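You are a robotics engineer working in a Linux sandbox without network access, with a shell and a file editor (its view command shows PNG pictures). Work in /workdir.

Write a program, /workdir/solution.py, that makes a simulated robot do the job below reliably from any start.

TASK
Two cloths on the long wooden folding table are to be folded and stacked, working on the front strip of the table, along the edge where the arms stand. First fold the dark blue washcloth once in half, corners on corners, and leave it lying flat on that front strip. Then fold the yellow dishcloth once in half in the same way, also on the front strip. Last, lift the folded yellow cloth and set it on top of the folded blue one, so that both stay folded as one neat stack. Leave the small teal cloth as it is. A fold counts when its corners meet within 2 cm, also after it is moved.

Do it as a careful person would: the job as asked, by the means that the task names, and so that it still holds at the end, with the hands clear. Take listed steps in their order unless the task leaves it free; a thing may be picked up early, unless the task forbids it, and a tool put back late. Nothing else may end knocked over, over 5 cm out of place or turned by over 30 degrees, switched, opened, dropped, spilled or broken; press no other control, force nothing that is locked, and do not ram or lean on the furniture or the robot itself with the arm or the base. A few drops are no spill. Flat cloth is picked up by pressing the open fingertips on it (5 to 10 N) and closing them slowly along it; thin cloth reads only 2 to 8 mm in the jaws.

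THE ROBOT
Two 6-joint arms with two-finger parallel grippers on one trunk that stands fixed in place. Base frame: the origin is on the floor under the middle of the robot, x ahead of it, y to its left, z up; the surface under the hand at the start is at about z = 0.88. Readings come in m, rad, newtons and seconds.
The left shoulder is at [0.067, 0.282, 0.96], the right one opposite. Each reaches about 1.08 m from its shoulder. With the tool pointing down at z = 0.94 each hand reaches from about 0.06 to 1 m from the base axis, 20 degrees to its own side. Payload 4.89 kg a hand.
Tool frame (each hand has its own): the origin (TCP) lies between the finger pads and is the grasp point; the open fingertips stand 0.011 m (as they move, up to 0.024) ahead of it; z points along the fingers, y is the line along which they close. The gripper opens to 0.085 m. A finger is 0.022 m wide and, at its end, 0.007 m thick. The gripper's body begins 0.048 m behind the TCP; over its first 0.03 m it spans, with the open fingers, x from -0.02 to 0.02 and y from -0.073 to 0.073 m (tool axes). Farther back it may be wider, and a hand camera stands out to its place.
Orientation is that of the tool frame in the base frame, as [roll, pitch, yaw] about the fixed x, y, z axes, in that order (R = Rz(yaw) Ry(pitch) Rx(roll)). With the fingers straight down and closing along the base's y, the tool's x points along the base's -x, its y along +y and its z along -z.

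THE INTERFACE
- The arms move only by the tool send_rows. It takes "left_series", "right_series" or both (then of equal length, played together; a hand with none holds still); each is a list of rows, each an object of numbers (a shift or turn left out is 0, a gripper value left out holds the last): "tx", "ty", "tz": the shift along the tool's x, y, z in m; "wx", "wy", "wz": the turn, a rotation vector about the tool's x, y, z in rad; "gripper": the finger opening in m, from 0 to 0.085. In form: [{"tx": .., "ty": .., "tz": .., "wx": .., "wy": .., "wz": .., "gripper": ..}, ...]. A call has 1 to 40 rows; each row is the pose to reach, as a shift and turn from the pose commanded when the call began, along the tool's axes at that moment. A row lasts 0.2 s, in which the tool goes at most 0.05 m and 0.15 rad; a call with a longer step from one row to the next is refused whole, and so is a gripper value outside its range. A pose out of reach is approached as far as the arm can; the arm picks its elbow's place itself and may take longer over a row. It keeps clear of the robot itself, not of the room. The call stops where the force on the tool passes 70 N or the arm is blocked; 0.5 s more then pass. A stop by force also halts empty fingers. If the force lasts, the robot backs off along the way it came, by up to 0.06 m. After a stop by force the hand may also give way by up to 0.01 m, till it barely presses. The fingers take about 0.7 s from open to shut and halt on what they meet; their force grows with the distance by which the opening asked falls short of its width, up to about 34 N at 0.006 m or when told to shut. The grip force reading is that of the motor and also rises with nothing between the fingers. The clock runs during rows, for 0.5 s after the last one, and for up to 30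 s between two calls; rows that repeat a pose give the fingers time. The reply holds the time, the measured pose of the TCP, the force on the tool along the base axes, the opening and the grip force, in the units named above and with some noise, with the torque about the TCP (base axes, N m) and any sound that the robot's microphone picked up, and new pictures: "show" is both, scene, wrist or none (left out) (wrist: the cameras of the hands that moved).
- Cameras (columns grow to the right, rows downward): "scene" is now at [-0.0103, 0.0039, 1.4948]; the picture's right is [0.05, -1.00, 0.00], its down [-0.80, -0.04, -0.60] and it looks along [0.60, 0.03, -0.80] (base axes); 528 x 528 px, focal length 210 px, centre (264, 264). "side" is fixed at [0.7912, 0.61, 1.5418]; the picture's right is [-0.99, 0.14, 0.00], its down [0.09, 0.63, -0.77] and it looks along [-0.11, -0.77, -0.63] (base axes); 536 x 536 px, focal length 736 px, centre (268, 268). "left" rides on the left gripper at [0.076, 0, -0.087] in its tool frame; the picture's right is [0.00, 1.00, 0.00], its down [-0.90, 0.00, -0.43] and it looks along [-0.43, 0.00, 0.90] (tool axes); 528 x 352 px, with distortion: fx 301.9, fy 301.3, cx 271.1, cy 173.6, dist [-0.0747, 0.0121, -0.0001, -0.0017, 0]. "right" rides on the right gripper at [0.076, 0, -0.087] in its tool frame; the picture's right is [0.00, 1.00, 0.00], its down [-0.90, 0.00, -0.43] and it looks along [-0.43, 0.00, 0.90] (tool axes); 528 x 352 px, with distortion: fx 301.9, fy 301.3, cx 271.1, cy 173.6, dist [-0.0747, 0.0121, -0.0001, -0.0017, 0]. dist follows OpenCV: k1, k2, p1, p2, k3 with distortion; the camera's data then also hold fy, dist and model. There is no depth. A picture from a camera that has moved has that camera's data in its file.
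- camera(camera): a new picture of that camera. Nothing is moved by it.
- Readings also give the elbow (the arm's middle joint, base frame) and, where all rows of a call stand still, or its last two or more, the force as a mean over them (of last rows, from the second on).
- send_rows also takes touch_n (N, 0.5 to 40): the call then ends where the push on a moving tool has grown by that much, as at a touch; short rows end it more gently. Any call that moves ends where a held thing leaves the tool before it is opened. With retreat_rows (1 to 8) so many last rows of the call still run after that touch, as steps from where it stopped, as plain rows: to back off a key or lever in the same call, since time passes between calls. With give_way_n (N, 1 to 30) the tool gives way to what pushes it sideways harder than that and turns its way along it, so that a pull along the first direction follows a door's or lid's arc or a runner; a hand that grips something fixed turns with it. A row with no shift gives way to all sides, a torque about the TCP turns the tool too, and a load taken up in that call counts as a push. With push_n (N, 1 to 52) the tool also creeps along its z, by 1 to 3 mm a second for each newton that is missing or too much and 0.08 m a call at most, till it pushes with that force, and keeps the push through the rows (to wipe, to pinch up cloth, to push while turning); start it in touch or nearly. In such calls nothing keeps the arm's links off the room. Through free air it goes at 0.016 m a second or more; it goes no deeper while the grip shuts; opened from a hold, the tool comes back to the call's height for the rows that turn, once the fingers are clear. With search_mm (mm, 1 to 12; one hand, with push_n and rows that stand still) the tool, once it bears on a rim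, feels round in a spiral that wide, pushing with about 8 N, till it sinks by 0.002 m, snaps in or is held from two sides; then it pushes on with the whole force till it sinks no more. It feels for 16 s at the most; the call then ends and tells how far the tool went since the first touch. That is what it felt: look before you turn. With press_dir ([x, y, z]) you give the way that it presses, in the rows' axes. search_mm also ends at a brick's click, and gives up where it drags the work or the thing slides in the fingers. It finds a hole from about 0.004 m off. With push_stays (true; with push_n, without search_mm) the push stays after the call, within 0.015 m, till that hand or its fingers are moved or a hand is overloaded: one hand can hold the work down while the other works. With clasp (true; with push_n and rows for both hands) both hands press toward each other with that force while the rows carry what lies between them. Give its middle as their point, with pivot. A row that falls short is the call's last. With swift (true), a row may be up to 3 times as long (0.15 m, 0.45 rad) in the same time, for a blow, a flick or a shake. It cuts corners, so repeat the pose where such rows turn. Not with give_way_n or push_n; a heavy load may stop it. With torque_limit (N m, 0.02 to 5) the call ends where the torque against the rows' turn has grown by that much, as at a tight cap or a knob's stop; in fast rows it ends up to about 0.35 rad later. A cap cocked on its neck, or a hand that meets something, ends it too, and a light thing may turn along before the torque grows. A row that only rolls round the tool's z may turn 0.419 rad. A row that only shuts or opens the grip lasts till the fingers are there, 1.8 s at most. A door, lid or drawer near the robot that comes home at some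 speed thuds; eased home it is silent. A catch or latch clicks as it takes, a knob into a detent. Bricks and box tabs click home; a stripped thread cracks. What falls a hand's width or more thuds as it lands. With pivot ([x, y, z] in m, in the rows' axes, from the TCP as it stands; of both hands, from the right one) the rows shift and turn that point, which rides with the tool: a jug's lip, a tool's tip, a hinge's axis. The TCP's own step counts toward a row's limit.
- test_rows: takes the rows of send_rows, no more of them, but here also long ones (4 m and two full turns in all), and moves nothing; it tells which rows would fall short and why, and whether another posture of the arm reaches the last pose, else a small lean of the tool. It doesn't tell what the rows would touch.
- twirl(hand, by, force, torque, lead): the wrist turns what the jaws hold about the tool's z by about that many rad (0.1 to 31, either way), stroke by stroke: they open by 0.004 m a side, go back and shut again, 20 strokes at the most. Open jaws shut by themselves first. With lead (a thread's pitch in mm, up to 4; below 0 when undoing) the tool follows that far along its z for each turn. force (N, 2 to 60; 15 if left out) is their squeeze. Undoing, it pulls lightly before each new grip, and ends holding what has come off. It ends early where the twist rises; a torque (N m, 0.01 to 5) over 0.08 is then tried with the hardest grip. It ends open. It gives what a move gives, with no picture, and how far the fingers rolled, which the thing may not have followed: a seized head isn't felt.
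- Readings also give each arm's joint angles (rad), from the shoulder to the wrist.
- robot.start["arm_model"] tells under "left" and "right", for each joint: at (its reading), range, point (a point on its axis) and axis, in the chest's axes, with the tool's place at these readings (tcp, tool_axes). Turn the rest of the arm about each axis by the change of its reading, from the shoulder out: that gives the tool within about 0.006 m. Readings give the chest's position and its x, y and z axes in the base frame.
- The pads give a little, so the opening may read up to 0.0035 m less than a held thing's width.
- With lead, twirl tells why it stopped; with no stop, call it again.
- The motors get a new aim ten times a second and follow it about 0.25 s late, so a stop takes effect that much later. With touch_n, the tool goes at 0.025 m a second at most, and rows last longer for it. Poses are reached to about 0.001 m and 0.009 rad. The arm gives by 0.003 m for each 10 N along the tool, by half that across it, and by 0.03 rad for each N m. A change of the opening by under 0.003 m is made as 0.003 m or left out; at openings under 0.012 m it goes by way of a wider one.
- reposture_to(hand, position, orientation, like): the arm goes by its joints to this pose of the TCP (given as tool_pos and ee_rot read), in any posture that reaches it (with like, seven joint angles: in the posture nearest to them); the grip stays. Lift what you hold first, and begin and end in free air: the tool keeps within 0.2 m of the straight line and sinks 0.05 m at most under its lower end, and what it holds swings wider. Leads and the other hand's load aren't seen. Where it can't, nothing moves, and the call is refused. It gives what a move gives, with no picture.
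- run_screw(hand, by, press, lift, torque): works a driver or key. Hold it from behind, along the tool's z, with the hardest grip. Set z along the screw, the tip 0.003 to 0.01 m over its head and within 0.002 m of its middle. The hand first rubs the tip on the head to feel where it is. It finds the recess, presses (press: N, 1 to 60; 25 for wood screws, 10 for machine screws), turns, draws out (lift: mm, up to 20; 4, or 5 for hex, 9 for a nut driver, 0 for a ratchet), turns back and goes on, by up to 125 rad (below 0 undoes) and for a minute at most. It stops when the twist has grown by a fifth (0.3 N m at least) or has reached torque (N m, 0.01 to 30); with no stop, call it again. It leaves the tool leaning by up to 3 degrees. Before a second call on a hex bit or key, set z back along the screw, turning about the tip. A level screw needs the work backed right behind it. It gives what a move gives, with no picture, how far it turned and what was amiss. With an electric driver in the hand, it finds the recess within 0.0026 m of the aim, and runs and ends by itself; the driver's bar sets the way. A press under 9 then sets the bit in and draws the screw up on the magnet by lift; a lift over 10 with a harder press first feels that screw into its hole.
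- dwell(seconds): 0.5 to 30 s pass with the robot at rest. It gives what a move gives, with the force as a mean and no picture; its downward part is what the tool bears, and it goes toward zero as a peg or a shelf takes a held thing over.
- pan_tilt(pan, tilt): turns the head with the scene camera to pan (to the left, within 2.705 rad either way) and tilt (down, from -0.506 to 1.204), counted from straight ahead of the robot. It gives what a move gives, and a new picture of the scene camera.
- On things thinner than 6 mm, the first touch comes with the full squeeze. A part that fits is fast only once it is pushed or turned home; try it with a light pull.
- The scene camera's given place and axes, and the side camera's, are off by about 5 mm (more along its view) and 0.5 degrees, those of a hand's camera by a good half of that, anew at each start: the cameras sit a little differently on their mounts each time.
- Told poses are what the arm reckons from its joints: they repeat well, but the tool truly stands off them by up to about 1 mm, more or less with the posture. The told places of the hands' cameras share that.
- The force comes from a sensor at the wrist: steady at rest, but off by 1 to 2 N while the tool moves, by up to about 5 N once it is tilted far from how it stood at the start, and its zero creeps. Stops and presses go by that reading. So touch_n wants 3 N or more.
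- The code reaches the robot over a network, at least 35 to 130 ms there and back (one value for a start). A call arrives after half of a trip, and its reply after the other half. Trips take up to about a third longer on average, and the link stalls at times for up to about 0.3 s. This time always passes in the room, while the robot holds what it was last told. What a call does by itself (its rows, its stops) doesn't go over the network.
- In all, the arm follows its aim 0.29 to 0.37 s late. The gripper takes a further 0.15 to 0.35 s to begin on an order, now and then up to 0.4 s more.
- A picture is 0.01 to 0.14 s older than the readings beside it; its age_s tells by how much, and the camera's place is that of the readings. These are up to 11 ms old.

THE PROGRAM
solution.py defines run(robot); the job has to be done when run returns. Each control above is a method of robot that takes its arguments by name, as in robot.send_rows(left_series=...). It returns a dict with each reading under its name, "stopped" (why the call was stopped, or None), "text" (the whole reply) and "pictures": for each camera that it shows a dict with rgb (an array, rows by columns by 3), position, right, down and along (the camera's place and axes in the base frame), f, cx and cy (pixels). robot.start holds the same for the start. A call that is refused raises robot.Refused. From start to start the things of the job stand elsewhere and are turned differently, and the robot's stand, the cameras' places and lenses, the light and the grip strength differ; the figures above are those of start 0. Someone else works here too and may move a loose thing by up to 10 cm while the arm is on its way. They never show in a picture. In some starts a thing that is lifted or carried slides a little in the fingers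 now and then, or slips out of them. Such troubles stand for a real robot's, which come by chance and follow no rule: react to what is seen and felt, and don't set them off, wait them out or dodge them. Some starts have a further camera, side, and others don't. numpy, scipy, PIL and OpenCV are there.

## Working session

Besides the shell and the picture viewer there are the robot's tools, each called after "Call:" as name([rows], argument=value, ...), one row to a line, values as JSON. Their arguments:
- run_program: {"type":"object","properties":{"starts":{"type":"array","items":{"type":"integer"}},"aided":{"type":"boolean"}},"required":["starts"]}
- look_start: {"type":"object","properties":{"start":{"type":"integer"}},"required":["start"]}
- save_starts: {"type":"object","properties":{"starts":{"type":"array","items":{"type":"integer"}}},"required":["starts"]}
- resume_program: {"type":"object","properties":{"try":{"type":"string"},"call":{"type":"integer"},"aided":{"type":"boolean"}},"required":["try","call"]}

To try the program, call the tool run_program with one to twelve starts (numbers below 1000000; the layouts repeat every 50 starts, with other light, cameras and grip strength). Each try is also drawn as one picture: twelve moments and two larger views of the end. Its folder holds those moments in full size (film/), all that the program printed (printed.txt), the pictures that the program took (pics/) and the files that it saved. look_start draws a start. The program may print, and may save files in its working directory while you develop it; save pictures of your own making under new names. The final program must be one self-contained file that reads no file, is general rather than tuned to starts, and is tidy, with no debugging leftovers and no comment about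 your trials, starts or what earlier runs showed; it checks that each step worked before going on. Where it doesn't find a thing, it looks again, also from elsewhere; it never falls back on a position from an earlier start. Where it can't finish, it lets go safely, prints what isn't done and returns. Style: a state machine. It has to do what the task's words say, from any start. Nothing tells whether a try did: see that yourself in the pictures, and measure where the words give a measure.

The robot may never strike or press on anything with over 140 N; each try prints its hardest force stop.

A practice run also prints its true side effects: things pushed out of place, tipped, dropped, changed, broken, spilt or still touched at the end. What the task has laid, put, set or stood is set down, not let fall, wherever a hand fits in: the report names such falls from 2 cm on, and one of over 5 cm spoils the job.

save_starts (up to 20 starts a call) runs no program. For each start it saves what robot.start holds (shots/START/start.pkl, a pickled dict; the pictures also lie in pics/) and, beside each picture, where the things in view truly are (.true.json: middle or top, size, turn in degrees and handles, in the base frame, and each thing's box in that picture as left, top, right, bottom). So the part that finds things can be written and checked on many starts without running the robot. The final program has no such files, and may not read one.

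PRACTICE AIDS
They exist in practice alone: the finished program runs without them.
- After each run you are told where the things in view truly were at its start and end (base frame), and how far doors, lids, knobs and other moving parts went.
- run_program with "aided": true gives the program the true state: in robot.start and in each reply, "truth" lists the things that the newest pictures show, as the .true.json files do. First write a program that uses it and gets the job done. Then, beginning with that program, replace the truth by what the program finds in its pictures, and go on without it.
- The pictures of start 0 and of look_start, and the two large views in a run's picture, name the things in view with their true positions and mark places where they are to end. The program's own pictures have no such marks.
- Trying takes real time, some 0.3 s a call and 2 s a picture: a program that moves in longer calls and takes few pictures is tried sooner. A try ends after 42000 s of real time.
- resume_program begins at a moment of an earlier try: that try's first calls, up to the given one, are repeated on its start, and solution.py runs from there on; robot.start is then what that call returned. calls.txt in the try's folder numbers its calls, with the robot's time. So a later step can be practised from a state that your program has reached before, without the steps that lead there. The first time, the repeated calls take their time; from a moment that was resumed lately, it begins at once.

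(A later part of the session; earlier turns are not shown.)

View /tmp/ends027.png

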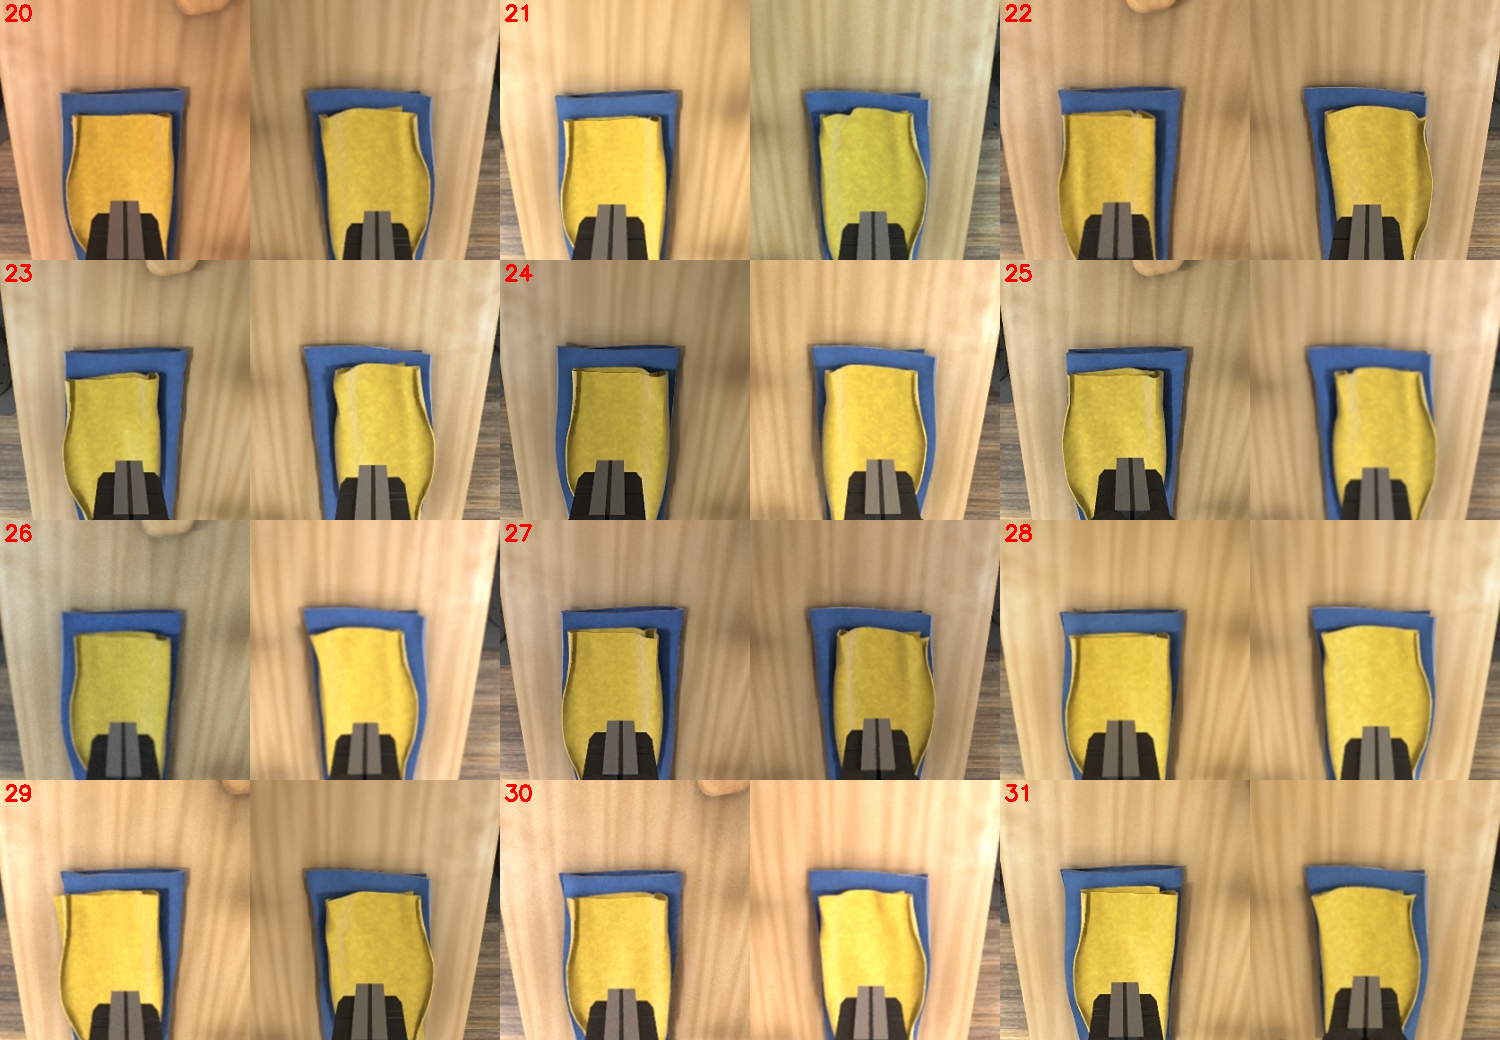

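Call:
run_program(starts=[32,33,34,35,36,37,38,39,40,41,42,43])

```text
start 32: the program ran to its end; ended at 116 s after 81 calls; force stops 0; side effects: none; picture: runs/028_start32/film.png
truly, at the start (base frame, m): blue washcloth middle [0.628, -0.012, 0.883], its own corners [[0.521, 0.085, 0.883], [0.529, -0.113, 0.883], [0.728, -0.105, 0.884], [0.72, 0.092, 0.884]], 100% lying open; folding table front top [0.595, -0.01, 0.88], turned -90.0 degrees; yellow dishcloth middle [0.628, -0.312, 0.881], its own corners [[0.534, -0.218, 0.881], [0.521, -0.386, 0.881], [0.717, -0.402, 0.883], [0.731, -0.235, 0.881]], 100% lying open; stain brush middle [0.598, 0.19, 0.897], turned -80.0 degrees; sponge middle [0.598, 0.32, 0.896]; dosing cup middle [0.708, 0.36, 0.91], turned -90.0 degrees; kitchen scale tare button middle [0.764, -0.435, 0.899], slid to -0.0 (shut 0.0, open 0.002); brass door key middle [0.885, 0.195, 0.881], turned -70.0 degrees; stain kit drawer middle [0.697, 0.21, 0.75], slid to 0.0 (shut 0.0, open 0.336); kitchen scale middle [0.85, -0.38, 0.889], turned -90.0 degrees; sock drawer middle [0.697, -0.23, 0.75], slid to -0.0 (shut 0.0, open 0.336); teal baby washcloth middle [0.799, 0.527, 0.883], its own corners [[0.727, 0.599, 0.884], [0.729, 0.461, 0.883], [0.866, 0.458, 0.885], [0.865, 0.596, 0.883]], 100% lying open
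truly, at the end (base frame, m): blue washcloth middle [0.574, -0.013, 0.886], its own corners [[0.525, 0.085, 0.883], [0.533, -0.113, 0.883], [0.528, -0.11, 0.895], [0.525, 0.085, 0.889]], 54% lying open; folding table front top [0.595, -0.01, 0.88], turned -90.0 degrees; yellow dishcloth middle [0.572, -0.012, 0.897], its own corners [[0.532, 0.071, 0.895], [0.539, -0.096, 0.892], [0.538, -0.092, 0.901], [0.537, 0.072, 0.905]], 41% lying open; stain brush middle [0.598, 0.19, 0.897], turned -80.0 degrees; sponge middle [0.598, 0.32, 0.896]; dosing cup middle [0.708, 0.36, 0.91], turned -90.0 degrees; sock drawer middle [0.697, -0.23, 0.75], slid to -0.0 (shut 0.0, open 0.336); stain kit drawer middle [0.697, 0.21, 0.75], slid to 0.0 (shut 0.0, open 0.336); kitchen scale middle [0.85, -0.38, 0.889], turned -90.0 degrees; brass door key middle [0.885, 0.195, 0.881], turned -70.0 degrees
truly, parts that move: kitchen scale tare button slides from 0 (shut) to 2 (open) mm: -0 at the start, -0 to -0 on the way, -0 at the end; stain kit drawer slides from 0 (shut) to 336 (open) mm: 0 at the start, 0 to 0 on the way, 0 at the end; sock drawer slides from 0 (shut) to 336 (open) mm: -0 at the start, -0 to -0 on the way, -0 at the end; clothes peg leg turns from 0 (shut) to 22 (open) degrees: -0 at the start, -0 to -0 on the way, -0 at the end; clothes peg leg turns from 0 (shut) to 22 (open) degrees: -0 at the start, -0 to -0 on the way, -0 at the end; clothes peg leg turns from 0 (shut) to 22 (open) degrees: -0 at the start, -0 to -0 on the way, -0 at the end; clothes peg leg turns from 0 (shut) to 22 (open) degrees: -0 at the start, -0 to -0 on the way, -0 at the end; spare pacs drawer slides from 0 (shut) to 336 (open) mm: 0 at the start, 0 to 0 on the way, 0 at the end

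start 33: the program ran to its end; ended at 116 s after 77 calls; force stops 0; side effects: none; picture: runs/028_start33/film.png
truly, at the start (base frame, m): blue washcloth middle [0.528, -0.012, 0.883], its own corners [[0.421, 0.085, 0.883], [0.429, -0.113, 0.883], [0.628, -0.105, 0.884], [0.62, 0.092, 0.884]], 100% lying open; folding table front top [0.495, -0.01, 0.88], turned -90.0 degrees; yellow dishcloth middle [0.528, -0.312, 0.881], its own corners [[0.434, -0.218, 0.881], [0.421, -0.386, 0.881], [0.617, -0.402, 0.883], [0.631, -0.235, 0.881]], 100% lying open; stain brush middle [0.568, 0.19, 0.897], turned -80.0 degrees; sponge middle [0.568, 0.32, 0.896]; kitchen scale tare button middle [0.664, -0.435, 0.899], slid to -0.0 (shut 0.0, open 0.002); brass door key middle [0.785, 0.195, 0.881], turned -70.0 degrees; kitchen scale middle [0.75, -0.38, 0.889], turned -90.0 degrees; dosing cup middle [0.678, 0.36, 0.91], turned -90.0 degrees; stain kit drawer middle [0.597, 0.21, 0.75], slid to 0.0 (shut 0.0, open 0.336); sock drawer middle [0.597, -0.23, 0.75], slid to -0.0 (shut 0.0, open 0.336); laundry soap bar middle [0.95, 0.02, 0.898], turned -90.0 degrees; softener pump middle [1.017, 0.14, 1.046], slid to -0.0 (shut 0.0, open 0.018); soap dish middle [0.95, 0.02, 0.886], turned -90.0 degrees; clothes peg middle [0.935, -0.306, 0.889], turned 0.0 degrees; clothes peg leg middle [0.933, -0.283, 0.889], turned to -0.0 degrees (shut 0.0, open 22.0)
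truly, at the end (base frame, m): blue washcloth middle [0.472, -0.014, 0.886], its own corners [[0.423, 0.085, 0.883], [0.43, -0.112, 0.883], [0.429, -0.112, 0.895], [0.421, 0.084, 0.89]], 55% lying open; folding table front top [0.495, -0.01, 0.88], turned -90.0 degrees; yellow dishcloth middle [0.478, -0.015, 0.897], its own corners [[0.434, 0.066, 0.894], [0.448, -0.101, 0.892], [0.438, -0.097, 0.9], [0.439, 0.067, 0.903]], 44% lying open; stain brush middle [0.568, 0.19, 0.897], turned -80.0 degrees; sponge middle [0.568, 0.32, 0.896]; dosing cup middle [0.678, 0.36, 0.91], turned -90.0 degrees; kitchen scale tare button middle [0.664, -0.435, 0.899], slid to -0.0 (shut 0.0, open 0.002); brass door key middle [0.785, 0.195, 0.881], turned -70.0 degrees; kitchen scale middle [0.75, -0.38, 0.889], turned -90.0 degrees; sock drawer middle [0.597, -0.23, 0.75], slid to -0.0 (shut 0.0, open 0.336); stain kit drawer middle [0.597, 0.21, 0.75], slid to 0.0 (shut 0.0, open 0.336); teal baby washcloth middle [0.699, 0.527, 0.883], its own corners [[0.627, 0.599, 0.884], [0.629, 0.461, 0.883], [0.766, 0.458, 0.885], [0.765, 0.596, 0.883]], 100% lying open
truly, parts that move: kitchen scale tare button slides from 0 (shut) to 2 (open) mm: -0 at the start, -0 to -0 on the way, -0 at the end; stain kit drawer slides from 0 (shut) to 336 (open) mm: 0 at the start, 0 to 0 on the way, 0 at the end; sock drawer slides from 0 (shut) to 336 (open) mm: -0 at the start, -0 to -0 on the way, -0 at the end; softener pump slides from 0 (shut) to 18 (open) mm: -0 at the start, -0 to -0 on the way, -0 at the end; clothes peg leg turns from 0 (shut) to 22 (open) degrees: -0 at the start, -0 to -0 on the way, -0 at the end; clothes peg leg turns from 0 (shut) to 22 (open) degrees: -0 at the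 start, -0 to -0 on the way, -0 at the end; clothes peg leg turns from 0 (shut) to 22 (open) degrees: -0 at the start, -0 to -0 on the way, -0 at the end; spare pacs drawer slides from 0 (shut) to 336 (open) mm: 0 at the start, 0 to 0 on the way, 0 at the end

start 34: the program ran to its end; ended at 116 s after 81 calls; force stops 0; side effects: none; picture: runs/028_start34/film.png
truly, at the start (base frame, m): blue washcloth middle [0.528, -0.012, 0.883], its own corners [[0.421, 0.085, 0.883], [0.429, -0.113, 0.883], [0.628, -0.105, 0.884], [0.62, 0.092, 0.884]], 100% lying open; folding table front top [0.495, -0.01, 0.88], turned -90.0 degrees; yellow dishcloth middle [0.528, -0.312, 0.881], its own corners [[0.434, -0.218, 0.881], [0.421, -0.386, 0.881], [0.617, -0.402, 0.883], [0.631, -0.235, 0.881]], 100% lying open; stain brush middle [0.556, 0.19, 0.897], turned -80.0 degrees; sponge middle [0.556, 0.32, 0.896]; dosing cup middle [0.666, 0.36, 0.91], turned -90.0 degrees; brass door key middle [0.785, 0.195, 0.881], turned -70.0 degrees; stain kit drawer middle [0.597, 0.21, 0.75], slid to 0.0 (shut 0.0, open 0.336); kitchen scale tare button middle [0.664, -0.435, 0.899], slid to -0.0 (shut 0.0, open 0.002); kitchen scale middle [0.75, -0.38, 0.889], turned -90.0 degrees; sock drawer middle [0.597, -0.23, 0.75], slid to -0.0 (shut 0.0, open 0.336)
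truly, at the end (base frame, m): blue washcloth middle [0.47, -0.013, 0.886], its own corners [[0.423, 0.084, 0.883], [0.433, -0.113, 0.883], [0.422, -0.11, 0.893], [0.416, 0.084, 0.888]], 56% lying open; folding table front top [0.495, -0.01, 0.88], turned -90.0 degrees; yellow dishcloth middle [0.465, -0.013, 0.897], its own corners [[0.426, 0.07, 0.894], [0.432, -0.098, 0.892], [0.428, -0.092, 0.902], [0.431, 0.072, 0.903]], 42% lying open; stain brush middle [0.556, 0.19, 0.897], turned -80.0 degrees; sponge middle [0.556, 0.32, 0.896]; dosing cup middle [0.666, 0.36, 0.91], turned -90.0 degrees; brass door key middle [0.785, 0.195, 0.881], turned -70.0 degrees; kitchen scale middle [0.75, -0.38, 0.889], turned -90.0 degrees; sock drawer middle [0.597, -0.23, 0.75], slid to -0.0 (shut 0.0, open 0.336); stain kit drawer middle [0.597, 0.21, 0.75], slid to 0.0 (shut 0.0, open 0.336); teal baby washcloth middle [0.699, 0.527, 0.883], its own corners [[0.627, 0.599, 0.884], [0.629, 0.461, 0.883], [0.766, 0.458, 0.885], [0.765, 0.596, 0.883]], 100% lying open
truly, parts that move: stain kit drawer slides from 0 (shut) to 336 (open) mm: 0 at the start, 0 to 0 on the way, 0 at the end; kitchen scale tare button slides from 0 (shut) to 2 (open) mm: -0 at the start, -0 to -0 on the way, -0 at the end; sock drawer slides from 0 (shut) to 336 (open) mm: -0 at the start, -0 to -0 on the way, -0 at the end; clothes peg leg turns from 0 (shut) to 22 (open) degrees: -0 at the start, -0 to -0 on the way, -0 at the end; clothes peg leg turns from 0 (shut) to 22 (open) degrees: -0 at the start, -0 to -0 on the way, -0 at the end; spare pacs drawer slides from 0 (shut) to 336 (open) mm: 0 at the start, 0 to 0 on the way, 0 at the end; hand crank washer lid turns from 0 (shut) to 105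 (open) degrees: -0 at the start, -0 to -0 on the way, -0 at the end; clothes peg leg turns from 0 (shut) to 22 (open) degrees: -0 at the start, -0 to -0 on the way, -0 at the end

start 35: the program ran to its end; ended at 111 s after 75 calls; force stops 0; side effects: none; picture: runs/028_start35/film.png
truly, at the start (base frame, m): blue washcloth middle [0.578, 0.038, 0.883], its own corners [[0.471, 0.135, 0.883], [0.479, -0.063, 0.883], [0.678, -0.055, 0.884], [0.67, 0.142, 0.884]], 100% lying open; folding table front top [0.545, 0.04, 0.88], turned -90.0 degrees; yellow dishcloth middle [0.578, -0.262, 0.881], its own corners [[0.484, -0.168, 0.881], [0.471, -0.336, 0.881], [0.667, -0.352, 0.883], [0.681, -0.185, 0.881]], 100% lying open; stain brush middle [0.614, 0.24, 0.897], turned -80.0 degrees; sponge middle [0.614, 0.37, 0.896]; kitchen scale tare button middle [0.714, -0.385, 0.899], slid to -0.0 (shut 0.0, open 0.002); dosing cup middle [0.724, 0.41, 0.91], turned -90.0 degrees; kitchen scale middle [0.8, -0.33, 0.889], turned -90.0 degrees; stain kit drawer middle [0.647, 0.26, 0.75], slid to 0.0 (shut 0.0, open 0.336); sock drawer middle [0.647, -0.18, 0.75], slid to -0.0 (shut 0.0, open 0.336); brass door key middle [0.835, 0.245, 0.881], turned -70.0 degrees
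truly, at the end (base frame, m): blue washcloth middle [0.523, 0.037, 0.886], its own corners [[0.475, 0.135, 0.883], [0.482, -0.062, 0.883], [0.48, -0.06, 0.894], [0.473, 0.136, 0.895]], 54% lying open; folding table front top [0.545, 0.04, 0.88], turned -90.0 degrees; yellow dishcloth middle [0.529, 0.033, 0.896], its own corners [[0.486, 0.113, 0.892], [0.503, -0.054, 0.892], [0.486, -0.05, 0.898], [0.482, 0.115, 0.902]], 47% lying open; stain brush middle [0.614, 0.24, 0.897], turned -80.0 degrees; sponge middle [0.614, 0.37, 0.896]; dosing cup middle [0.724, 0.41, 0.91], turned -90.0 degrees; kitchen scale middle [0.8, -0.33, 0.889], turned -90.0 degrees; brass door key middle [0.835, 0.245, 0.881], turned -70.0 degrees; sock drawer middle [0.647, -0.18, 0.75], slid to -0.0 (shut 0.0, open 0.336); stain kit drawer middle [0.647, 0.26, 0.75], slid to 0.0 (shut 0.0, open 0.336)
truly, parts that move: kitchen scale tare button slides from 0 (shut) to 2 (open) mm: -0 at the start, -0 to -0 on the way, -0 at the end; stain kit drawer slides from 0 (shut) to 336 (open) mm: 0 at the start, 0 to 0 on the way, 0 at the end; sock drawer slides from 0 (shut) to 336 (open) mm: -0 at the start, -0 to -0 on the way, -0 at the end; clothes peg leg turns from 0 (shut) to 22 (open) degrees: -0 at the start, -0 to -0 on the way, -0 at the end; clothes peg leg turns from 0 (shut) to 22 (open) degrees: -0 at the start, -0 to -0 on the way, -0 at the end; clothes peg leg turns from 0 (shut) to 22 (open) degrees: -0 at the start, -0 to -0 on the way, -0 at the end; spare pacs drawer slides from 0 (shut) to 336 (open) mm: 0 at the start, 0 to 0 on the way, 0 at the end; clothes peg leg turns from 0 (shut) to 22 (open) degrees: -0 at the start, -0 to -0 on the way, -0 at the end

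start 36: the program ran to its end; ended at 116 s after 76 calls; force stops 0; side effects: none; picture: runs/028_start36/film.png
truly, at the start (base frame, m): blue washcloth middle [0.528, 0.038, 0.883], its own corners [[0.421, 0.135, 0.883], [0.429, -0.063, 0.883], [0.628, -0.055, 0.884], [0.62, 0.142, 0.884]], 100% lying open; folding table front top [0.495, 0.04, 0.88], turned -90.0 degrees; yellow dishcloth middle [0.528, -0.262, 0.881], its own corners [[0.434, -0.168, 0.881], [0.421, -0.336, 0.881], [0.617, -0.352, 0.883], [0.631, -0.185, 0.881]], 100% lying open; stain brush middle [0.587, 0.24, 0.897], turned -80.0 degrees; sponge middle [0.587, 0.37, 0.896]; dosing cup middle [0.697, 0.41, 0.91], turned -90.0 degrees; kitchen scale tare button middle [0.664, -0.385, 0.899], slid to -0.0 (shut 0.0, open 0.002); brass door key middle [0.785, 0.245, 0.881], turned -70.0 degrees; stain kit drawer middle [0.597, 0.26, 0.75], slid to 0.0 (shut 0.0, open 0.336); kitchen scale middle [0.75, -0.33, 0.889], turned -90.0 degrees; sock drawer middle [0.597, -0.18, 0.75], slid to -0.0 (shut 0.0, open 0.336); teal baby washcloth middle [0.699, 0.577, 0.883], its own corners [[0.627, 0.649, 0.884], [0.629, 0.511, 0.883], [0.766, 0.508, 0.885], [0.765, 0.646, 0.883]], 100% lying open
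truly, at the end (base frame, m): blue washcloth middle [0.47, 0.038, 0.886], its own corners [[0.422, 0.135, 0.883], [0.435, -0.062, 0.883], [0.424, -0.059, 0.893], [0.416, 0.135, 0.889]], 55% lying open; folding table front top [0.495, 0.04, 0.88], turned -90.0 degrees; yellow dishcloth middle [0.471, 0.038, 0.896], its own corners [[0.43, 0.122, 0.894], [0.442, -0.045, 0.892], [0.439, -0.047, 0.901], [0.425, 0.116, 0.902]], 46% lying open; stain brush middle [0.587, 0.24, 0.897], turned -80.0 degrees; sponge middle [0.587, 0.37, 0.896]; kitchen scale tare button middle [0.664, -0.385, 0.899], slid to -0.0 (shut 0.0, open 0.002); dosing cup middle [0.697, 0.41, 0.91], turned -90.0 degrees; kitchen scale middle [0.75, -0.33, 0.889], turned -90.0 degrees; brass door key middle [0.785, 0.245, 0.881], turned -70.0 degrees; stain kit drawer middle [0.597, 0.26, 0.75], slid to 0.0 (shut 0.0, open 0.336); sock drawer middle [0.597, -0.18, 0.75], slid to -0.0 (shut 0.0, open 0.336)
truly, parts that move: kitchen scale tare button slides from 0 (shut) to 2 (open) mm: -0 at the start, -0 to -0 on the way, -0 at the end; stain kit drawer slides from 0 (shut) to 336 (open) mm: 0 at the start, 0 to 0 on the way, 0 at the end; sock drawer slides from 0 (shut) to 336 (open) mm: -0 at the start, -0 to -0 on the way, -0 at the end; clothes peg leg turns from 0 (shut) to 22 (open) degrees: -0 at the start, -0 to -0 on the way, -0 at the end; clothes peg leg turns from 0 (shut) to 22 (open) degrees: -0 at the start, -0 to -0 on the way, -0 at the end; spare pacs drawer slides from 0 (shut) to 336 (open) mm: 0 at the start, 0 to 0 on the way, 0 at the end; clothes peg leg turns from 0 (shut) to 22 (open) degrees: -0 at the start, -0 to -0 on the way, -0 at the end; hand crank washer lid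 turns from 0 (shut) to 105 (open) degrees: -0 at the start, -0 to -0 on the way, -0 at the end

start 37: the program ran to its end; ended at 112 s after 76 calls; force stops 0; side effects: none; picture: runs/028_start37/film.png
truly, at the start (base frame, m): blue washcloth middle [0.528, 0.038, 0.883], its own corners [[0.421, 0.135, 0.883], [0.429, -0.063, 0.883], [0.628, -0.055, 0.884], [0.62, 0.142, 0.884]], 100% lying open; folding table front top [0.495, 0.04, 0.88], turned -90.0 degrees; yellow dishcloth middle [0.528, -0.262, 0.881], its own corners [[0.434, -0.168, 0.881], [0.421, -0.336, 0.881], [0.617, -0.352, 0.883], [0.631, -0.185, 0.881]], 100% lying open; stain brush middle [0.644, 0.24, 0.897], turned -80.0 degrees; sponge middle [0.644, 0.37, 0.896]; brass door key middle [0.785, 0.245, 0.881], turned -70.0 degrees; dosing cup middle [0.754, 0.41, 0.91], turned -90.0 degrees; kitchen scale tare button middle [0.664, -0.385, 0.899], slid to -0.0 (shut 0.0, open 0.002); kitchen scale middle [0.75, -0.33, 0.889], turned -90.0 degrees; stain kit drawer middle [0.597, 0.26, 0.75], slid to 0.0 (shut 0.0, open 0.336); softener pump middle [1.017, 0.19, 1.046], slid to -0.0 (shut 0.0, open 0.018); laundry soap bar middle [0.95, 0.07, 0.898], turned -90.0 degrees; soap dish middle [0.95, 0.07, 0.886], turned -90.0 degrees; detergent pump middle [1.017, 0.34, 1.046], slid to -0.0 (shut 0.0, open 0.018); sock drawer middle [0.597, -0.18, 0.75], slid to -0.0 (shut 0.0, open 0.336); teal baby washcloth middle [0.699, 0.577, 0.883], its own corners [[0.627, 0.649, 0.884], [0.629, 0.511, 0.883], [0.766, 0.508, 0.885], [0.765, 0.646, 0.883]], 100% lying open
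truly, at the end (base frame, m): blue washcloth middle [0.471, 0.036, 0.886], its own corners [[0.422, 0.134, 0.883], [0.431, -0.063, 0.883], [0.424, -0.059, 0.893], [0.419, 0.134, 0.893]], 55% lying open; folding table front top [0.495, 0.04, 0.88], turned -90.0 degrees; yellow dishcloth middle [0.474, 0.035, 0.896], its own corners [[0.434, 0.119, 0.895], [0.442, -0.048, 0.892], [0.436, -0.045, 0.901], [0.441, 0.118, 0.904]], 44% lying open; stain brush middle [0.644, 0.24, 0.897], turned -80.0 degrees; sponge middle [0.644, 0.37, 0.896]; kitchen scale middle [0.75, -0.33, 0.889], turned -90.0 degrees; brass door key middle [0.785, 0.245, 0.881], turned -70.0 degrees; dosing cup middle [0.754, 0.41, 0.91], turned -90.0 degrees; stain kit drawer middle [0.597, 0.26, 0.75], slid to 0.0 (shut 0.0, open 0.336); sock drawer middle [0.597, -0.18, 0.75], slid to -0.0 (shut 0.0, open 0.336)
truly, parts that move: kitchen scale tare button slides from 0 (shut) to 2 (open) mm: -0 at the start, -0 to -0 on the way, -0 at the end; stain kit drawer slides from 0 (shut) to 336 (open) mm: 0 at the start, 0 to 0 on the way, 0 at the end; softener pump slides from 0 (shut) to 18 (open) mm: -0 at the start, -0 to -0 on the way, -0 at the end; detergent pump slides from 0 (shut) to 18 (open) mm: -0 at the start, -0 to -0 on the way, -0 at the end; sock drawer slides from 0 (shut) to 336 (open) mm: -0 at the start, -0 to -0 on the way, -0 at the end; clothes peg leg turns from 0 (shut) to 22 (open) degrees: -0 at the start, -0 to -0 on the way, -0 at the end; clothes peg leg turns from 0 (shut) to 22 (open) degrees: -0 at the start, -0 to -0 on the way, -0 at the end; clothes peg leg turns from 0 (shut) to 22 (open) degrees: -0 at the start, -0 to -0 on the way, -0 at the end

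start 38: the program ran to its end; ended at 125 s after 81 calls; force stops 0; side effects: none; picture: runs/028_start38/film.png
truly, at the start (base frame, m): blue washcloth middle [0.528, 0.038, 0.883], its own corners [[0.421, 0.135, 0.883], [0.429, -0.063, 0.883], [0.628, -0.055, 0.884], [0.62, 0.142, 0.884]], 100% lying open; folding table front top [0.495, 0.04, 0.88], turned -90.0 degrees; yellow dishcloth middle [0.528, -0.262, 0.881], its own corners [[0.434, -0.168, 0.881], [0.421, -0.336, 0.881], [0.617, -0.352, 0.883], [0.631, -0.185, 0.881]], 100% lying open; stain brush middle [0.499, 0.24, 0.897], turned -80.0 degrees; sponge middle [0.499, 0.37, 0.896]; dosing cup middle [0.609, 0.41, 0.91], turned -90.0 degrees; kitchen scale tare button middle [0.664, -0.385, 0.899], slid to -0.0 (shut 0.0, open 0.002); brass door key middle [0.785, 0.245, 0.881], turned -70.0 degrees; kitchen scale middle [0.75, -0.33, 0.889], turned -90.0 degrees; stain kit drawer middle [0.597, 0.26, 0.75], slid to 0.0 (shut 0.0, open 0.336); sock drawer middle [0.597, -0.18, 0.75], slid to -0.0 (shut 0.0, open 0.336)
truly, at the end (base frame, m): blue washcloth middle [0.475, 0.035, 0.886], its own corners [[0.426, 0.136, 0.883], [0.429, -0.062, 0.883], [0.432, -0.063, 0.894], [0.428, 0.133, 0.89]], 54% lying open; folding table front top [0.495, 0.04, 0.88], turned -90.0 degrees; yellow dishcloth middle [0.473, 0.036, 0.896], its own corners [[0.431, 0.12, 0.893], [0.44, -0.047, 0.893], [0.44, -0.046, 0.902], [0.433, 0.118, 0.903]], 45% lying open; stain brush middle [0.499, 0.24, 0.897], turned -80.0 degrees; sponge middle [0.499, 0.37, 0.896]; dosing cup middle [0.609, 0.41, 0.91], turned -90.0 degrees; kitchen scale tare button middle [0.664, -0.385, 0.899],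 slid to -0.0 (shut 0.0, open 0.002); kitchen scale middle [0.75, -0.33, 0.889], turned -90.0 degrees; brass door key middle [0.785, 0.245, 0.881], turned -70.0 degrees; sock drawer middle [0.597, -0.18, 0.75], slid to -0.0 (shut 0.0, open 0.336); stain kit drawer middle [0.597, 0.26, 0.75], slid to 0.0 (shut 0.0, open 0.336)
truly, parts that move: kitchen scale tare button slides from 0 (shut) to 2 (open) mm: -0 at the start, -0 to -0 on the way, -0 at the end; stain kit drawer slides from 0 (shut) to 336 (open) mm: 0 at the start, 0 to 0 on the way, 0 at the end; sock drawer slides from 0 (shut) to 336 (open) mm: -0 at the start, -0 to -0 on the way, -0 at the end; clothes peg leg turns from 0 (shut) to 22 (open) degrees: -0 at the start, -0 to -0 on the way, -0 at the end; clothes peg leg turns from 0 (shut) to 22 (open) degrees: -0 at the start, -0 to -0 on the way, -0 at the end; clothes peg leg turns from 0 (shut) to 22 (open) degrees: -0 at the start, -0 to -0 on the way, -0 at the end; spare pacs drawer slides from 0 (shut) to 336 (open) mm: 0 at the start, 0 to 0 on the way, 0 at the end; clothes peg leg turns from 0 (shut) to 22 (open) degrees: -0 at the start, -0 to -0 on the way, -0 at the end

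start 39: the program ran to its end; ended at 112 s after 79 calls; force stops 0; side effects: none; picture: runs/028_start39/film.png
truly, at the start (base frame, m): blue washcloth middle [0.628, 0.038, 0.883], its own corners [[0.521, 0.135, 0.883], [0.529, -0.063, 0.883], [0.728, -0.055, 0.884], [0.72, 0.142, 0.884]], 100% lying open; folding table front top [0.595, 0.04, 0.88], turned -90.0 degrees; yellow dishcloth middle [0.628, -0.262, 0.881], its own corners [[0.534, -0.168, 0.881], [0.521, -0.336, 0.881], [0.717, -0.352, 0.883], [0.731, -0.185, 0.881]], 100% lying open; stain brush middle [0.631, 0.24, 0.897], turned -80.0 degrees; sponge middle [0.631, 0.37, 0.896]; dosing cup middle [0.741, 0.41, 0.91], turned -90.0 degrees; kitchen scale tare button middle [0.764, -0.385, 0.899], slid to -0.0 (shut 0.0, open 0.002); stain kit drawer middle [0.697, 0.26, 0.75], slid to 0.0 (shut 0.0, open 0.336); brass door key middle [0.885, 0.245, 0.881], turned -70.0 degrees
truly, at the end (base frame, m): blue washcloth middle [0.573, 0.036, 0.886], its own corners [[0.524, 0.134, 0.883], [0.531, -0.063, 0.883], [0.525, -0.059, 0.895], [0.526, 0.137, 0.891]], 53% lying open; folding table front top [0.595, 0.04, 0.88], turned -90.0 degrees; yellow dishcloth middle [0.579, 0.035, 0.896], its own corners [[0.539, 0.121, 0.894], [0.543, -0.047, 0.892], [0.541, -0.046, 0.901], [0.544, 0.118, 0.903]], 45% lying open; stain brush middle [0.631, 0.24, 0.897], turned -80.0 degrees; sponge middle [0.631, 0.37, 0.896]; dosing cup middle [0.741, 0.41, 0.91], turned -90.0 degrees; kitchen scale tare button middle [0.764, -0.385, 0.899], slid to -0.0 (shut 0.0, open 0.002); kitchen scale middle [0.85, -0.33, 0.889], turned -90.0 degrees; sock drawer middle [0.697, -0.18, 0.75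], slid to -0.0 (shut 0.0, open 0.336); stain kit drawer middle [0.697, 0.26, 0.75], slid to 0.0 (shut 0.0, open 0.336); brass door key middle [0.885, 0.245, 0.881], turned -70.0 degrees
truly, parts that move: kitchen scale tare button slides from 0 (shut) to 2 (open) mm: -0 at the start, -0 to -0 on the way, -0 at the end; stain kit drawer slides from 0 (shut) to 336 (open) mm: 0 at the start, 0 to 0 on the way, 0 at the end; sock drawer slides from 0 (shut) to 336 (open) mm: -0 at the start, -0 to -0 on the way, -0 at the end; clothes peg leg turns from 0 (shut) to 22 (open) degrees: -0 at the start, -0 to -0 on the way, -0 at the end; clothes peg leg turns from 0 (shut) to 22 (open) degrees: -0 at the start, -0 to -0 on the way, -0 at the end; spare pacs drawer slides from 0 (shut) to 336 (open) mm: 0 at the start, 0 to 0 on the way, 0 at the end; clothes peg leg turns from 0 (shut) to 22 (open) degrees: -0 at the start, -0 to -0 on the way, -0 at the end; clothes peg leg turns from 0 (shut) to 22 (open) degrees: -0 at the start, -0 to -0 on the way, -0 at the end

start 40: the program ran to its end; ended at 118 s after 80 calls; force stops 0; side effects: none; picture: runs/028_start40/film.png
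truly, at the start (base frame, m): blue washcloth middle [0.578, 0.038, 0.883], its own corners [[0.471, 0.135, 0.883], [0.479, -0.063, 0.883], [0.678, -0.055, 0.884], [0.67, 0.142, 0.884]], 100% lying open; folding table front top [0.545, 0.04, 0.88], turned -90.0 degrees; yellow dishcloth middle [0.578, -0.262, 0.881], its own corners [[0.484, -0.168, 0.881], [0.471, -0.336, 0.881], [0.667, -0.352, 0.883], [0.681, -0.185, 0.881]], 100% lying open; stain brush middle [0.667, 0.24, 0.897], turned -80.0 degrees; sponge middle [0.667, 0.37, 0.896]; kitchen scale tare button middle [0.714, -0.385, 0.899], slid to -0.0 (shut 0.0, open 0.002); kitchen scale middle [0.8, -0.33, 0.889], turned -90.0 degrees; brass door key middle [0.835, 0.245, 0.881], turned -70.0 degrees; dosing cup middle [0.777, 0.41, 0.91], turned -90.0 degrees; stain kit drawer middle [0.647, 0.26, 0.75], slid to 0.0 (shut 0.0, open 0.336); sock drawer middle [0.647, -0.18, 0.75], slid to -0.0 (shut 0.0, open 0.336); clothes peg leg middle [0.983, -0.199, 0.889], turned to -0.0 degrees (shut 0.0, open 22.0); clothes peg middle [0.985, -0.222, 0.889], turned 0.0 degrees; clothes peg middle [0.985, -0.188, 0.889], turned 0.0 degrees; clothes peg leg middle [0.983, -0.233, 0.889], turned to -0.0 degrees (shut 0.0, open 22.0); clothes peg middle [0.985, -0.256, 0.889], turned 0.0 degrees
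truly, at the end (base frame, m): blue washcloth middle [0.522, 0.037, 0.886], its own corners [[0.473, 0.136, 0.883], [0.479, -0.062, 0.883], [0.478, -0.061, 0.894], [0.474, 0.135, 0.891]], 53% lying open; folding table front top [0.545, 0.04, 0.88], turned -90.0 degrees; yellow dishcloth middle [0.52, 0.034, 0.896], its own corners [[0.472, 0.113, 0.892], [0.493, -0.053, 0.893], [0.489, -0.047, 0.901], [0.478, 0.117, 0.903]], 46% lying open; stain brush middle [0.667, 0.24, 0.897], turned -80.0 degrees; sponge middle [0.667, 0.37, 0.896]; kitchen scale tare button middle [0.714, -0.385, 0.899], slid to -0.0 (shut 0.0, open 0.002); kitchen scale middle [0.8, -0.33, 0.889], turned -90.0 degrees; dosing cup middle [0.777, 0.41, 0.91], turned -90.0 degrees; brass door key middle [0.835, 0.245, 0.881], turned -70.0 degrees; stain kit drawer middle [0.647, 0.26, 0.75], slid to 0.0 (shut 0.0, open 0.336); sock drawer middle [0.647, -0.18, 0.75], slid to -0.0 (shut 0.0, open 0.336)
truly, parts that move: kitchen scale tare button slides from 0 (shut) to 2 (open) mm: -0 at the start, -0 to -0 on the way, -0 at the end; stain kit drawer slides from 0 (shut) to 336 (open) mm: 0 at the start, 0 to 0 on the way, 0 at the end; sock drawer slides from 0 (shut) to 336 (open) mm: -0 at the start, -0 to -0 on the way, -0 at the end; clothes peg leg turns from 0 (shut) to 22 (open) degrees: -0 at the start, -0 to -0 on the way, -0 at the end; clothes peg leg turns from 0 (shut) to 22 (open) degrees: -0 at the start, -0 to -0 on the way, -0 at the end; clothes peg leg turns from 0 (shut) to 22 (open) degrees: -0 at the start, -0 to -0 on the way, -0 at the end; clothes peg leg turns from 0 (shut) to 22 (open) degrees: -0 at the start, -0 to -0 on the way, -0 at the end; spare pacs drawer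 slides from 0 (shut) to 336 (open) mm: 0 at the start, 0 to 0 on the way, 0 at the end

start 41: the program ran to its end; ended at 112 s after 76 calls; force stops 0; side effects: none; picture: runs/028_start41/film.png
truly, at the start (base frame, m): blue washcloth middle [0.578, 0.038, 0.883], its own corners [[0.471, 0.135, 0.883], [0.479, -0.063, 0.883], [0.678, -0.055, 0.884], [0.67, 0.142, 0.884]], 100% lying open; folding table front top [0.545, 0.04, 0.88], turned -90.0 degrees; yellow dishcloth middle [0.578, -0.262, 0.881], its own corners [[0.484, -0.168, 0.881], [0.471, -0.336, 0.881], [0.667, -0.352, 0.883], [0.681, -0.185, 0.881]], 100% lying open; stain brush middle [0.686, 0.24, 0.897], turned -80.0 degrees; sponge middle [0.686, 0.37, 0.896]; kitchen scale tare button middle [0.714, -0.385, 0.899], slid to -0.0 (shut 0.0, open 0.002); sock drawer middle [0.647, -0.18, 0.75], slid to -0.0 (shut 0.0, open 0.336); brass door key middle [0.835, 0.245, 0.881], turned -70.0 degrees; dosing cup middle [0.796, 0.41, 0.91], turned -90.0 degrees; kitchen scale middle [0.8, -0.33, 0.889], turned -90.0 degrees; stain kit drawer middle [0.647, 0.26, 0.75], slid to 0.0 (shut 0.0, open 0.336); teal baby washcloth middle [0.749, 0.577, 0.883], its own corners [[0.677, 0.649, 0.884], [0.679, 0.511, 0.883], [0.816, 0.508, 0.885], [0.815, 0.646, 0.883]], 100% lying open
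truly, at the end (base frame, m): blue washcloth middle [0.523, 0.036, 0.886], its own corners [[0.471, 0.133, 0.883], [0.48, -0.064, 0.883], [0.478, -0.06, 0.895], [0.476, 0.135, 0.891]], 53% lying open; folding table front top [0.545, 0.04, 0.88], turned -90.0 degrees; yellow dishcloth middle [0.526, 0.033, 0.897], its own corners [[0.486, 0.116, 0.894], [0.499, -0.05, 0.893], [0.49, -0.045, 0.903], [0.482, 0.116, 0.903]], 47% lying open; stain brush middle [0.686, 0.24, 0.897], turned -80.0 degrees; sponge middle [0.686, 0.37, 0.896]; kitchen scale middle [0.8, -0.33, 0.889], turned -90.0 degrees; brass door key middle [0.835, 0.245, 0.881], turned -70.0 degrees; dosing cup middle [0.796, 0.41, 0.91], turned -90.0 degrees; sock drawer middle [0.647, -0.18, 0.75], slid to -0.0 (shut 0.0, open 0.336); stain kit drawer middle [0.647, 0.26, 0.75], slid to 0.0 (shut 0.0, open 0.336)
truly, parts that move: kitchen scale tare button slides from 0 (shut) to 2 (open) mm: -0 at the start, -0 to -0 on the way, -0 at the end; sock drawer slides from 0 (shut) to 336 (open) mm: -0 at the start, -0 to -0 on the way, -0 at the end; stain kit drawer slides from 0 (shut) to 336 (open) mm: 0 at the start, 0 to 0 on the way, 0 at the end; clothes peg leg turns from 0 (shut) to 22 (open) degrees: -0 at the start, -0 to -0 on the way, -0 at the end; clothes peg leg turns from 0 (shut) to 22 (open) degrees: -0 at the start, -0 to -0 on the way, -0 at the end; clothes peg leg turns from 0 (shut) to 22 (open) degrees: -0 at the start, -0 to -0 on the way, -0 at the end; spare pacs drawer slides from 0 (shut) to 336 (open) mm: 0 at the start, 0 to 0 on the way, 0 at the end; clothes peg leg turns from 0 (shut) to 22 (open) degrees: -0 at the start, -0 to -0 on the way, -0 at the end

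start 42: the program ran to its end; ended at 111 s after 76 calls; force stops 0; side effects: none; picture: runs/028_start42/film.png
truly, at the start (base frame, m): blue washcloth middle [0.578, -0.012, 0.883], its own corners [[0.471, 0.085, 0.883], [0.479, -0.113, 0.883], [0.678, -0.105, 0.884], [0.67, 0.092, 0.884]], 100% lying open; folding table front top [0.545, -0.01, 0.88], turned -90.0 degrees; yellow dishcloth middle [0.578, -0.312, 0.881], its own corners [[0.484, -0.218, 0.881], [0.471, -0.386, 0.881], [0.667, -0.402, 0.883], [0.681, -0.235, 0.881]], 100% lying open; stain brush middle [0.534, 0.19, 0.897], turned -80.0 degrees; sponge middle [0.534, 0.32, 0.896]; kitchen scale tare button middle [0.714, -0.435, 0.899], slid to -0.0 (shut 0.0, open 0.002); dosing cup middle [0.644, 0.36, 0.91], turned -90.0 degrees; kitchen scale middle [0.8, -0.38, 0.889], turned -90.0 degrees; sock drawer middle [0.647, -0.23, 0.75], slid to -0.0 (shut 0.0, open 0.336); brass door key middle [0.835, 0.195, 0.881], turned -70.0 degrees; stain kit drawer middle [0.647, 0.21, 0.75], slid to 0.0 (shut 0.0, open 0.336)
truly, at the end (base frame, m): blue washcloth middle [0.524, -0.013, 0.886], its own corners [[0.475, 0.086, 0.883], [0.482, -0.111, 0.883], [0.479, -0.11, 0.895], [0.475, 0.086, 0.894]], 54% lying open; folding table front top [0.545, -0.01, 0.88], turned -90.0 degrees; yellow dishcloth middle [0.53, -0.013, 0.896], its own corners [[0.49, 0.073, 0.892], [0.494, -0.095, 0.892], [0.494, -0.094, 0.901], [0.492, 0.07, 0.902]], 46% lying open; stain brush middle [0.534, 0.19, 0.897], turned -80.0 degrees; sponge middle [0.534, 0.32, 0.896]; dosing cup middle [0.644, 0.36, 0.91], turned -90.0 degrees; kitchen scale tare button middle [0.714, -0.435, 0.899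], slid to -0.0 (shut 0.0, open 0.002); kitchen scale middle [0.8, -0.38, 0.889], turned -90.0 degrees; sock drawer middle [0.647, -0.23, 0.75], slid to -0.0 (shut 0.0, open 0.336); stain kit drawer middle [0.647, 0.21, 0.75], slid to 0.0 (shut 0.0, open 0.336); teal baby washcloth middle [0.749, 0.527, 0.883], its own corners [[0.677, 0.599, 0.884], [0.679, 0.461, 0.883], [0.816, 0.458, 0.885], [0.815, 0.596, 0.883]], 100% lying open
truly, parts that move: kitchen scale tare button slides from 0 (shut) to 2 (open) mm: -0 at the start, -0 to -0 on the way, -0 at the end; sock drawer slides from 0 (shut) to 336 (open) mm: -0 at the start, -0 to -0 on the way, -0 at the end; stain kit drawer slides from 0 (shut) to 336 (open) mm: 0 at the start, 0 to 0 on the way, 0 at the end; clothes peg leg turns from 0 (shut) to 22 (open) degrees: -0 at the start, -0 to -0 on the way, -0 at the end; clothes peg leg turns from 0 (shut) to 22 (open) degrees: -0 at the start, -0 to -0 on the way, -0 at the end; spare pacs drawer slides from 0 (shut) to 336 (open) mm: 0 at the start, 0 to 0 on the way, 0 at the end; clothes peg leg turns from 0 (shut) to 22 (open) degrees: -0 at the start, -0 to -0 on the way, -0 at the end; clothes peg leg turns from 0 (shut) to 22 (open) degrees: -0 at the start, -0 to -0 on the way, -0 at the end

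start 43: the program ran to its end; ended at 113 s after 77 calls; force stops 0; side effects: none; picture: runs/028_start43/film.png
truly, at the start (base frame, m): blue washcloth middle [0.528, 0.088, 0.883], its own corners [[0.421, 0.185, 0.883], [0.429, -0.013, 0.883], [0.628, -0.005, 0.884], [0.62, 0.192, 0.884]], 100% lying open; folding table front top [0.495, 0.09, 0.88], turned -90.0 degrees; yellow dishcloth middle [0.528, -0.212, 0.881], its own corners [[0.434, -0.118, 0.881], [0.421, -0.286, 0.881], [0.617, -0.302, 0.883], [0.631, -0.135, 0.881]], 100% lying open; stain brush middle [0.491, 0.29, 0.897], turned -80.0 degrees; kitchen scale tare button middle [0.664, -0.335, 0.899], slid to -0.0 (shut 0.0, open 0.002); kitchen scale middle [0.75, -0.28, 0.889], turned -90.0 degrees; sponge middle [0.491, 0.42, 0.896]; dosing cup middle [0.601, 0.46, 0.91], turned -90.0 degrees; brass door key middle [0.785, 0.295, 0.881], turned -70.0 degrees; sock drawer middle [0.597, -0.13, 0.75], slid to -0.0 (shut 0.0, open 0.336); stain kit drawer middle [0.597, 0.31, 0.75], slid to 0.0 (shut 0.0, open 0.336); clothes peg middle [0.935, -0.172, 0.889], turned 0.0 degrees; clothes peg leg middle [0.933, -0.183, 0.889], turned to -0.0 degrees (shut 0.0, open 22.0); clothes peg leg middle [0.933, -0.149, 0.889], turned to -0.0 degrees (shut 0.0, open 22.0); clothes peg middle [0.935, -0.138, 0.889], turned 0.0 degrees; clothes peg middle [0.935, -0.206, 0.889], turned 0.0 degrees
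truly, at the end (base frame, m): blue washcloth middle [0.471, 0.086, 0.886], its own corners [[0.423, 0.185, 0.883], [0.431, -0.012, 0.883], [0.425, -0.01, 0.894], [0.42, 0.186, 0.895]], 54% lying open; folding table front top [0.495, 0.09, 0.88], turned -90.0 degrees; yellow dishcloth middle [0.475, 0.085, 0.897], its own corners [[0.437, 0.168, 0.892], [0.448, 0.001, 0.892], [0.439, 0.005, 0.901], [0.432, 0.169, 0.901]], 45% lying open; stain brush middle [0.491, 0.29, 0.897], turned -80.0 degrees; kitchen scale tare button middle [0.664, -0.335, 0.899], slid to -0.0 (shut 0.0, open 0.002); sponge middle [0.491, 0.42, 0.896]; kitchen scale middle [0.75, -0.28, 0.889], turned -90.0 degrees; dosing cup middle [0.601, 0.46, 0.91], turned -90.0 degrees; brass door key middle [0.785, 0.295, 0.881], turned -70.0 degrees; stain kit drawer middle [0.597, 0.31, 0.75], slid to 0.0 (shut 0.0, open 0.336); sock drawer middle [0.597, -0.13, 0.75], slid to -0.0 (shut 0.0, open 0.336)
truly, parts that move: kitchen scale tare button slides from 0 (shut) to 2 (open) mm: -0 at the start, -0 to -0 on the way, -0 at the end; sock drawer slides from 0 (shut) to 336 (open) mm: -0 at the start, -0 to -0 on the way, -0 at the end; stain kit drawer slides from 0 (shut) to 336 (open) mm: 0 at the start, 0 to 0 on the way, 0 at the end; clothes peg leg turns from 0 (shut) to 22 (open) degrees: -0 at the start, -0 to -0 on the way, -0 at the end; clothes peg leg turns from 0 (shut) to 22 (open) degrees: -0 at the start, -0 to -0 on the way, -0 at the end; clothes peg leg turns from 0 (shut) to 22 (open) degrees: -0 at the start, -0 to -0 on the way, -0 at the end; spare pacs drawer slides from 0 (shut) to 336 (open) mm: 0 at the start, 0 to 0 on the way, 0 at the end; clothes peg leg turns from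 0 (shut) to 22 (open) degrees: -0 at the start, -0 to -0 on the way, -0 at the end
```

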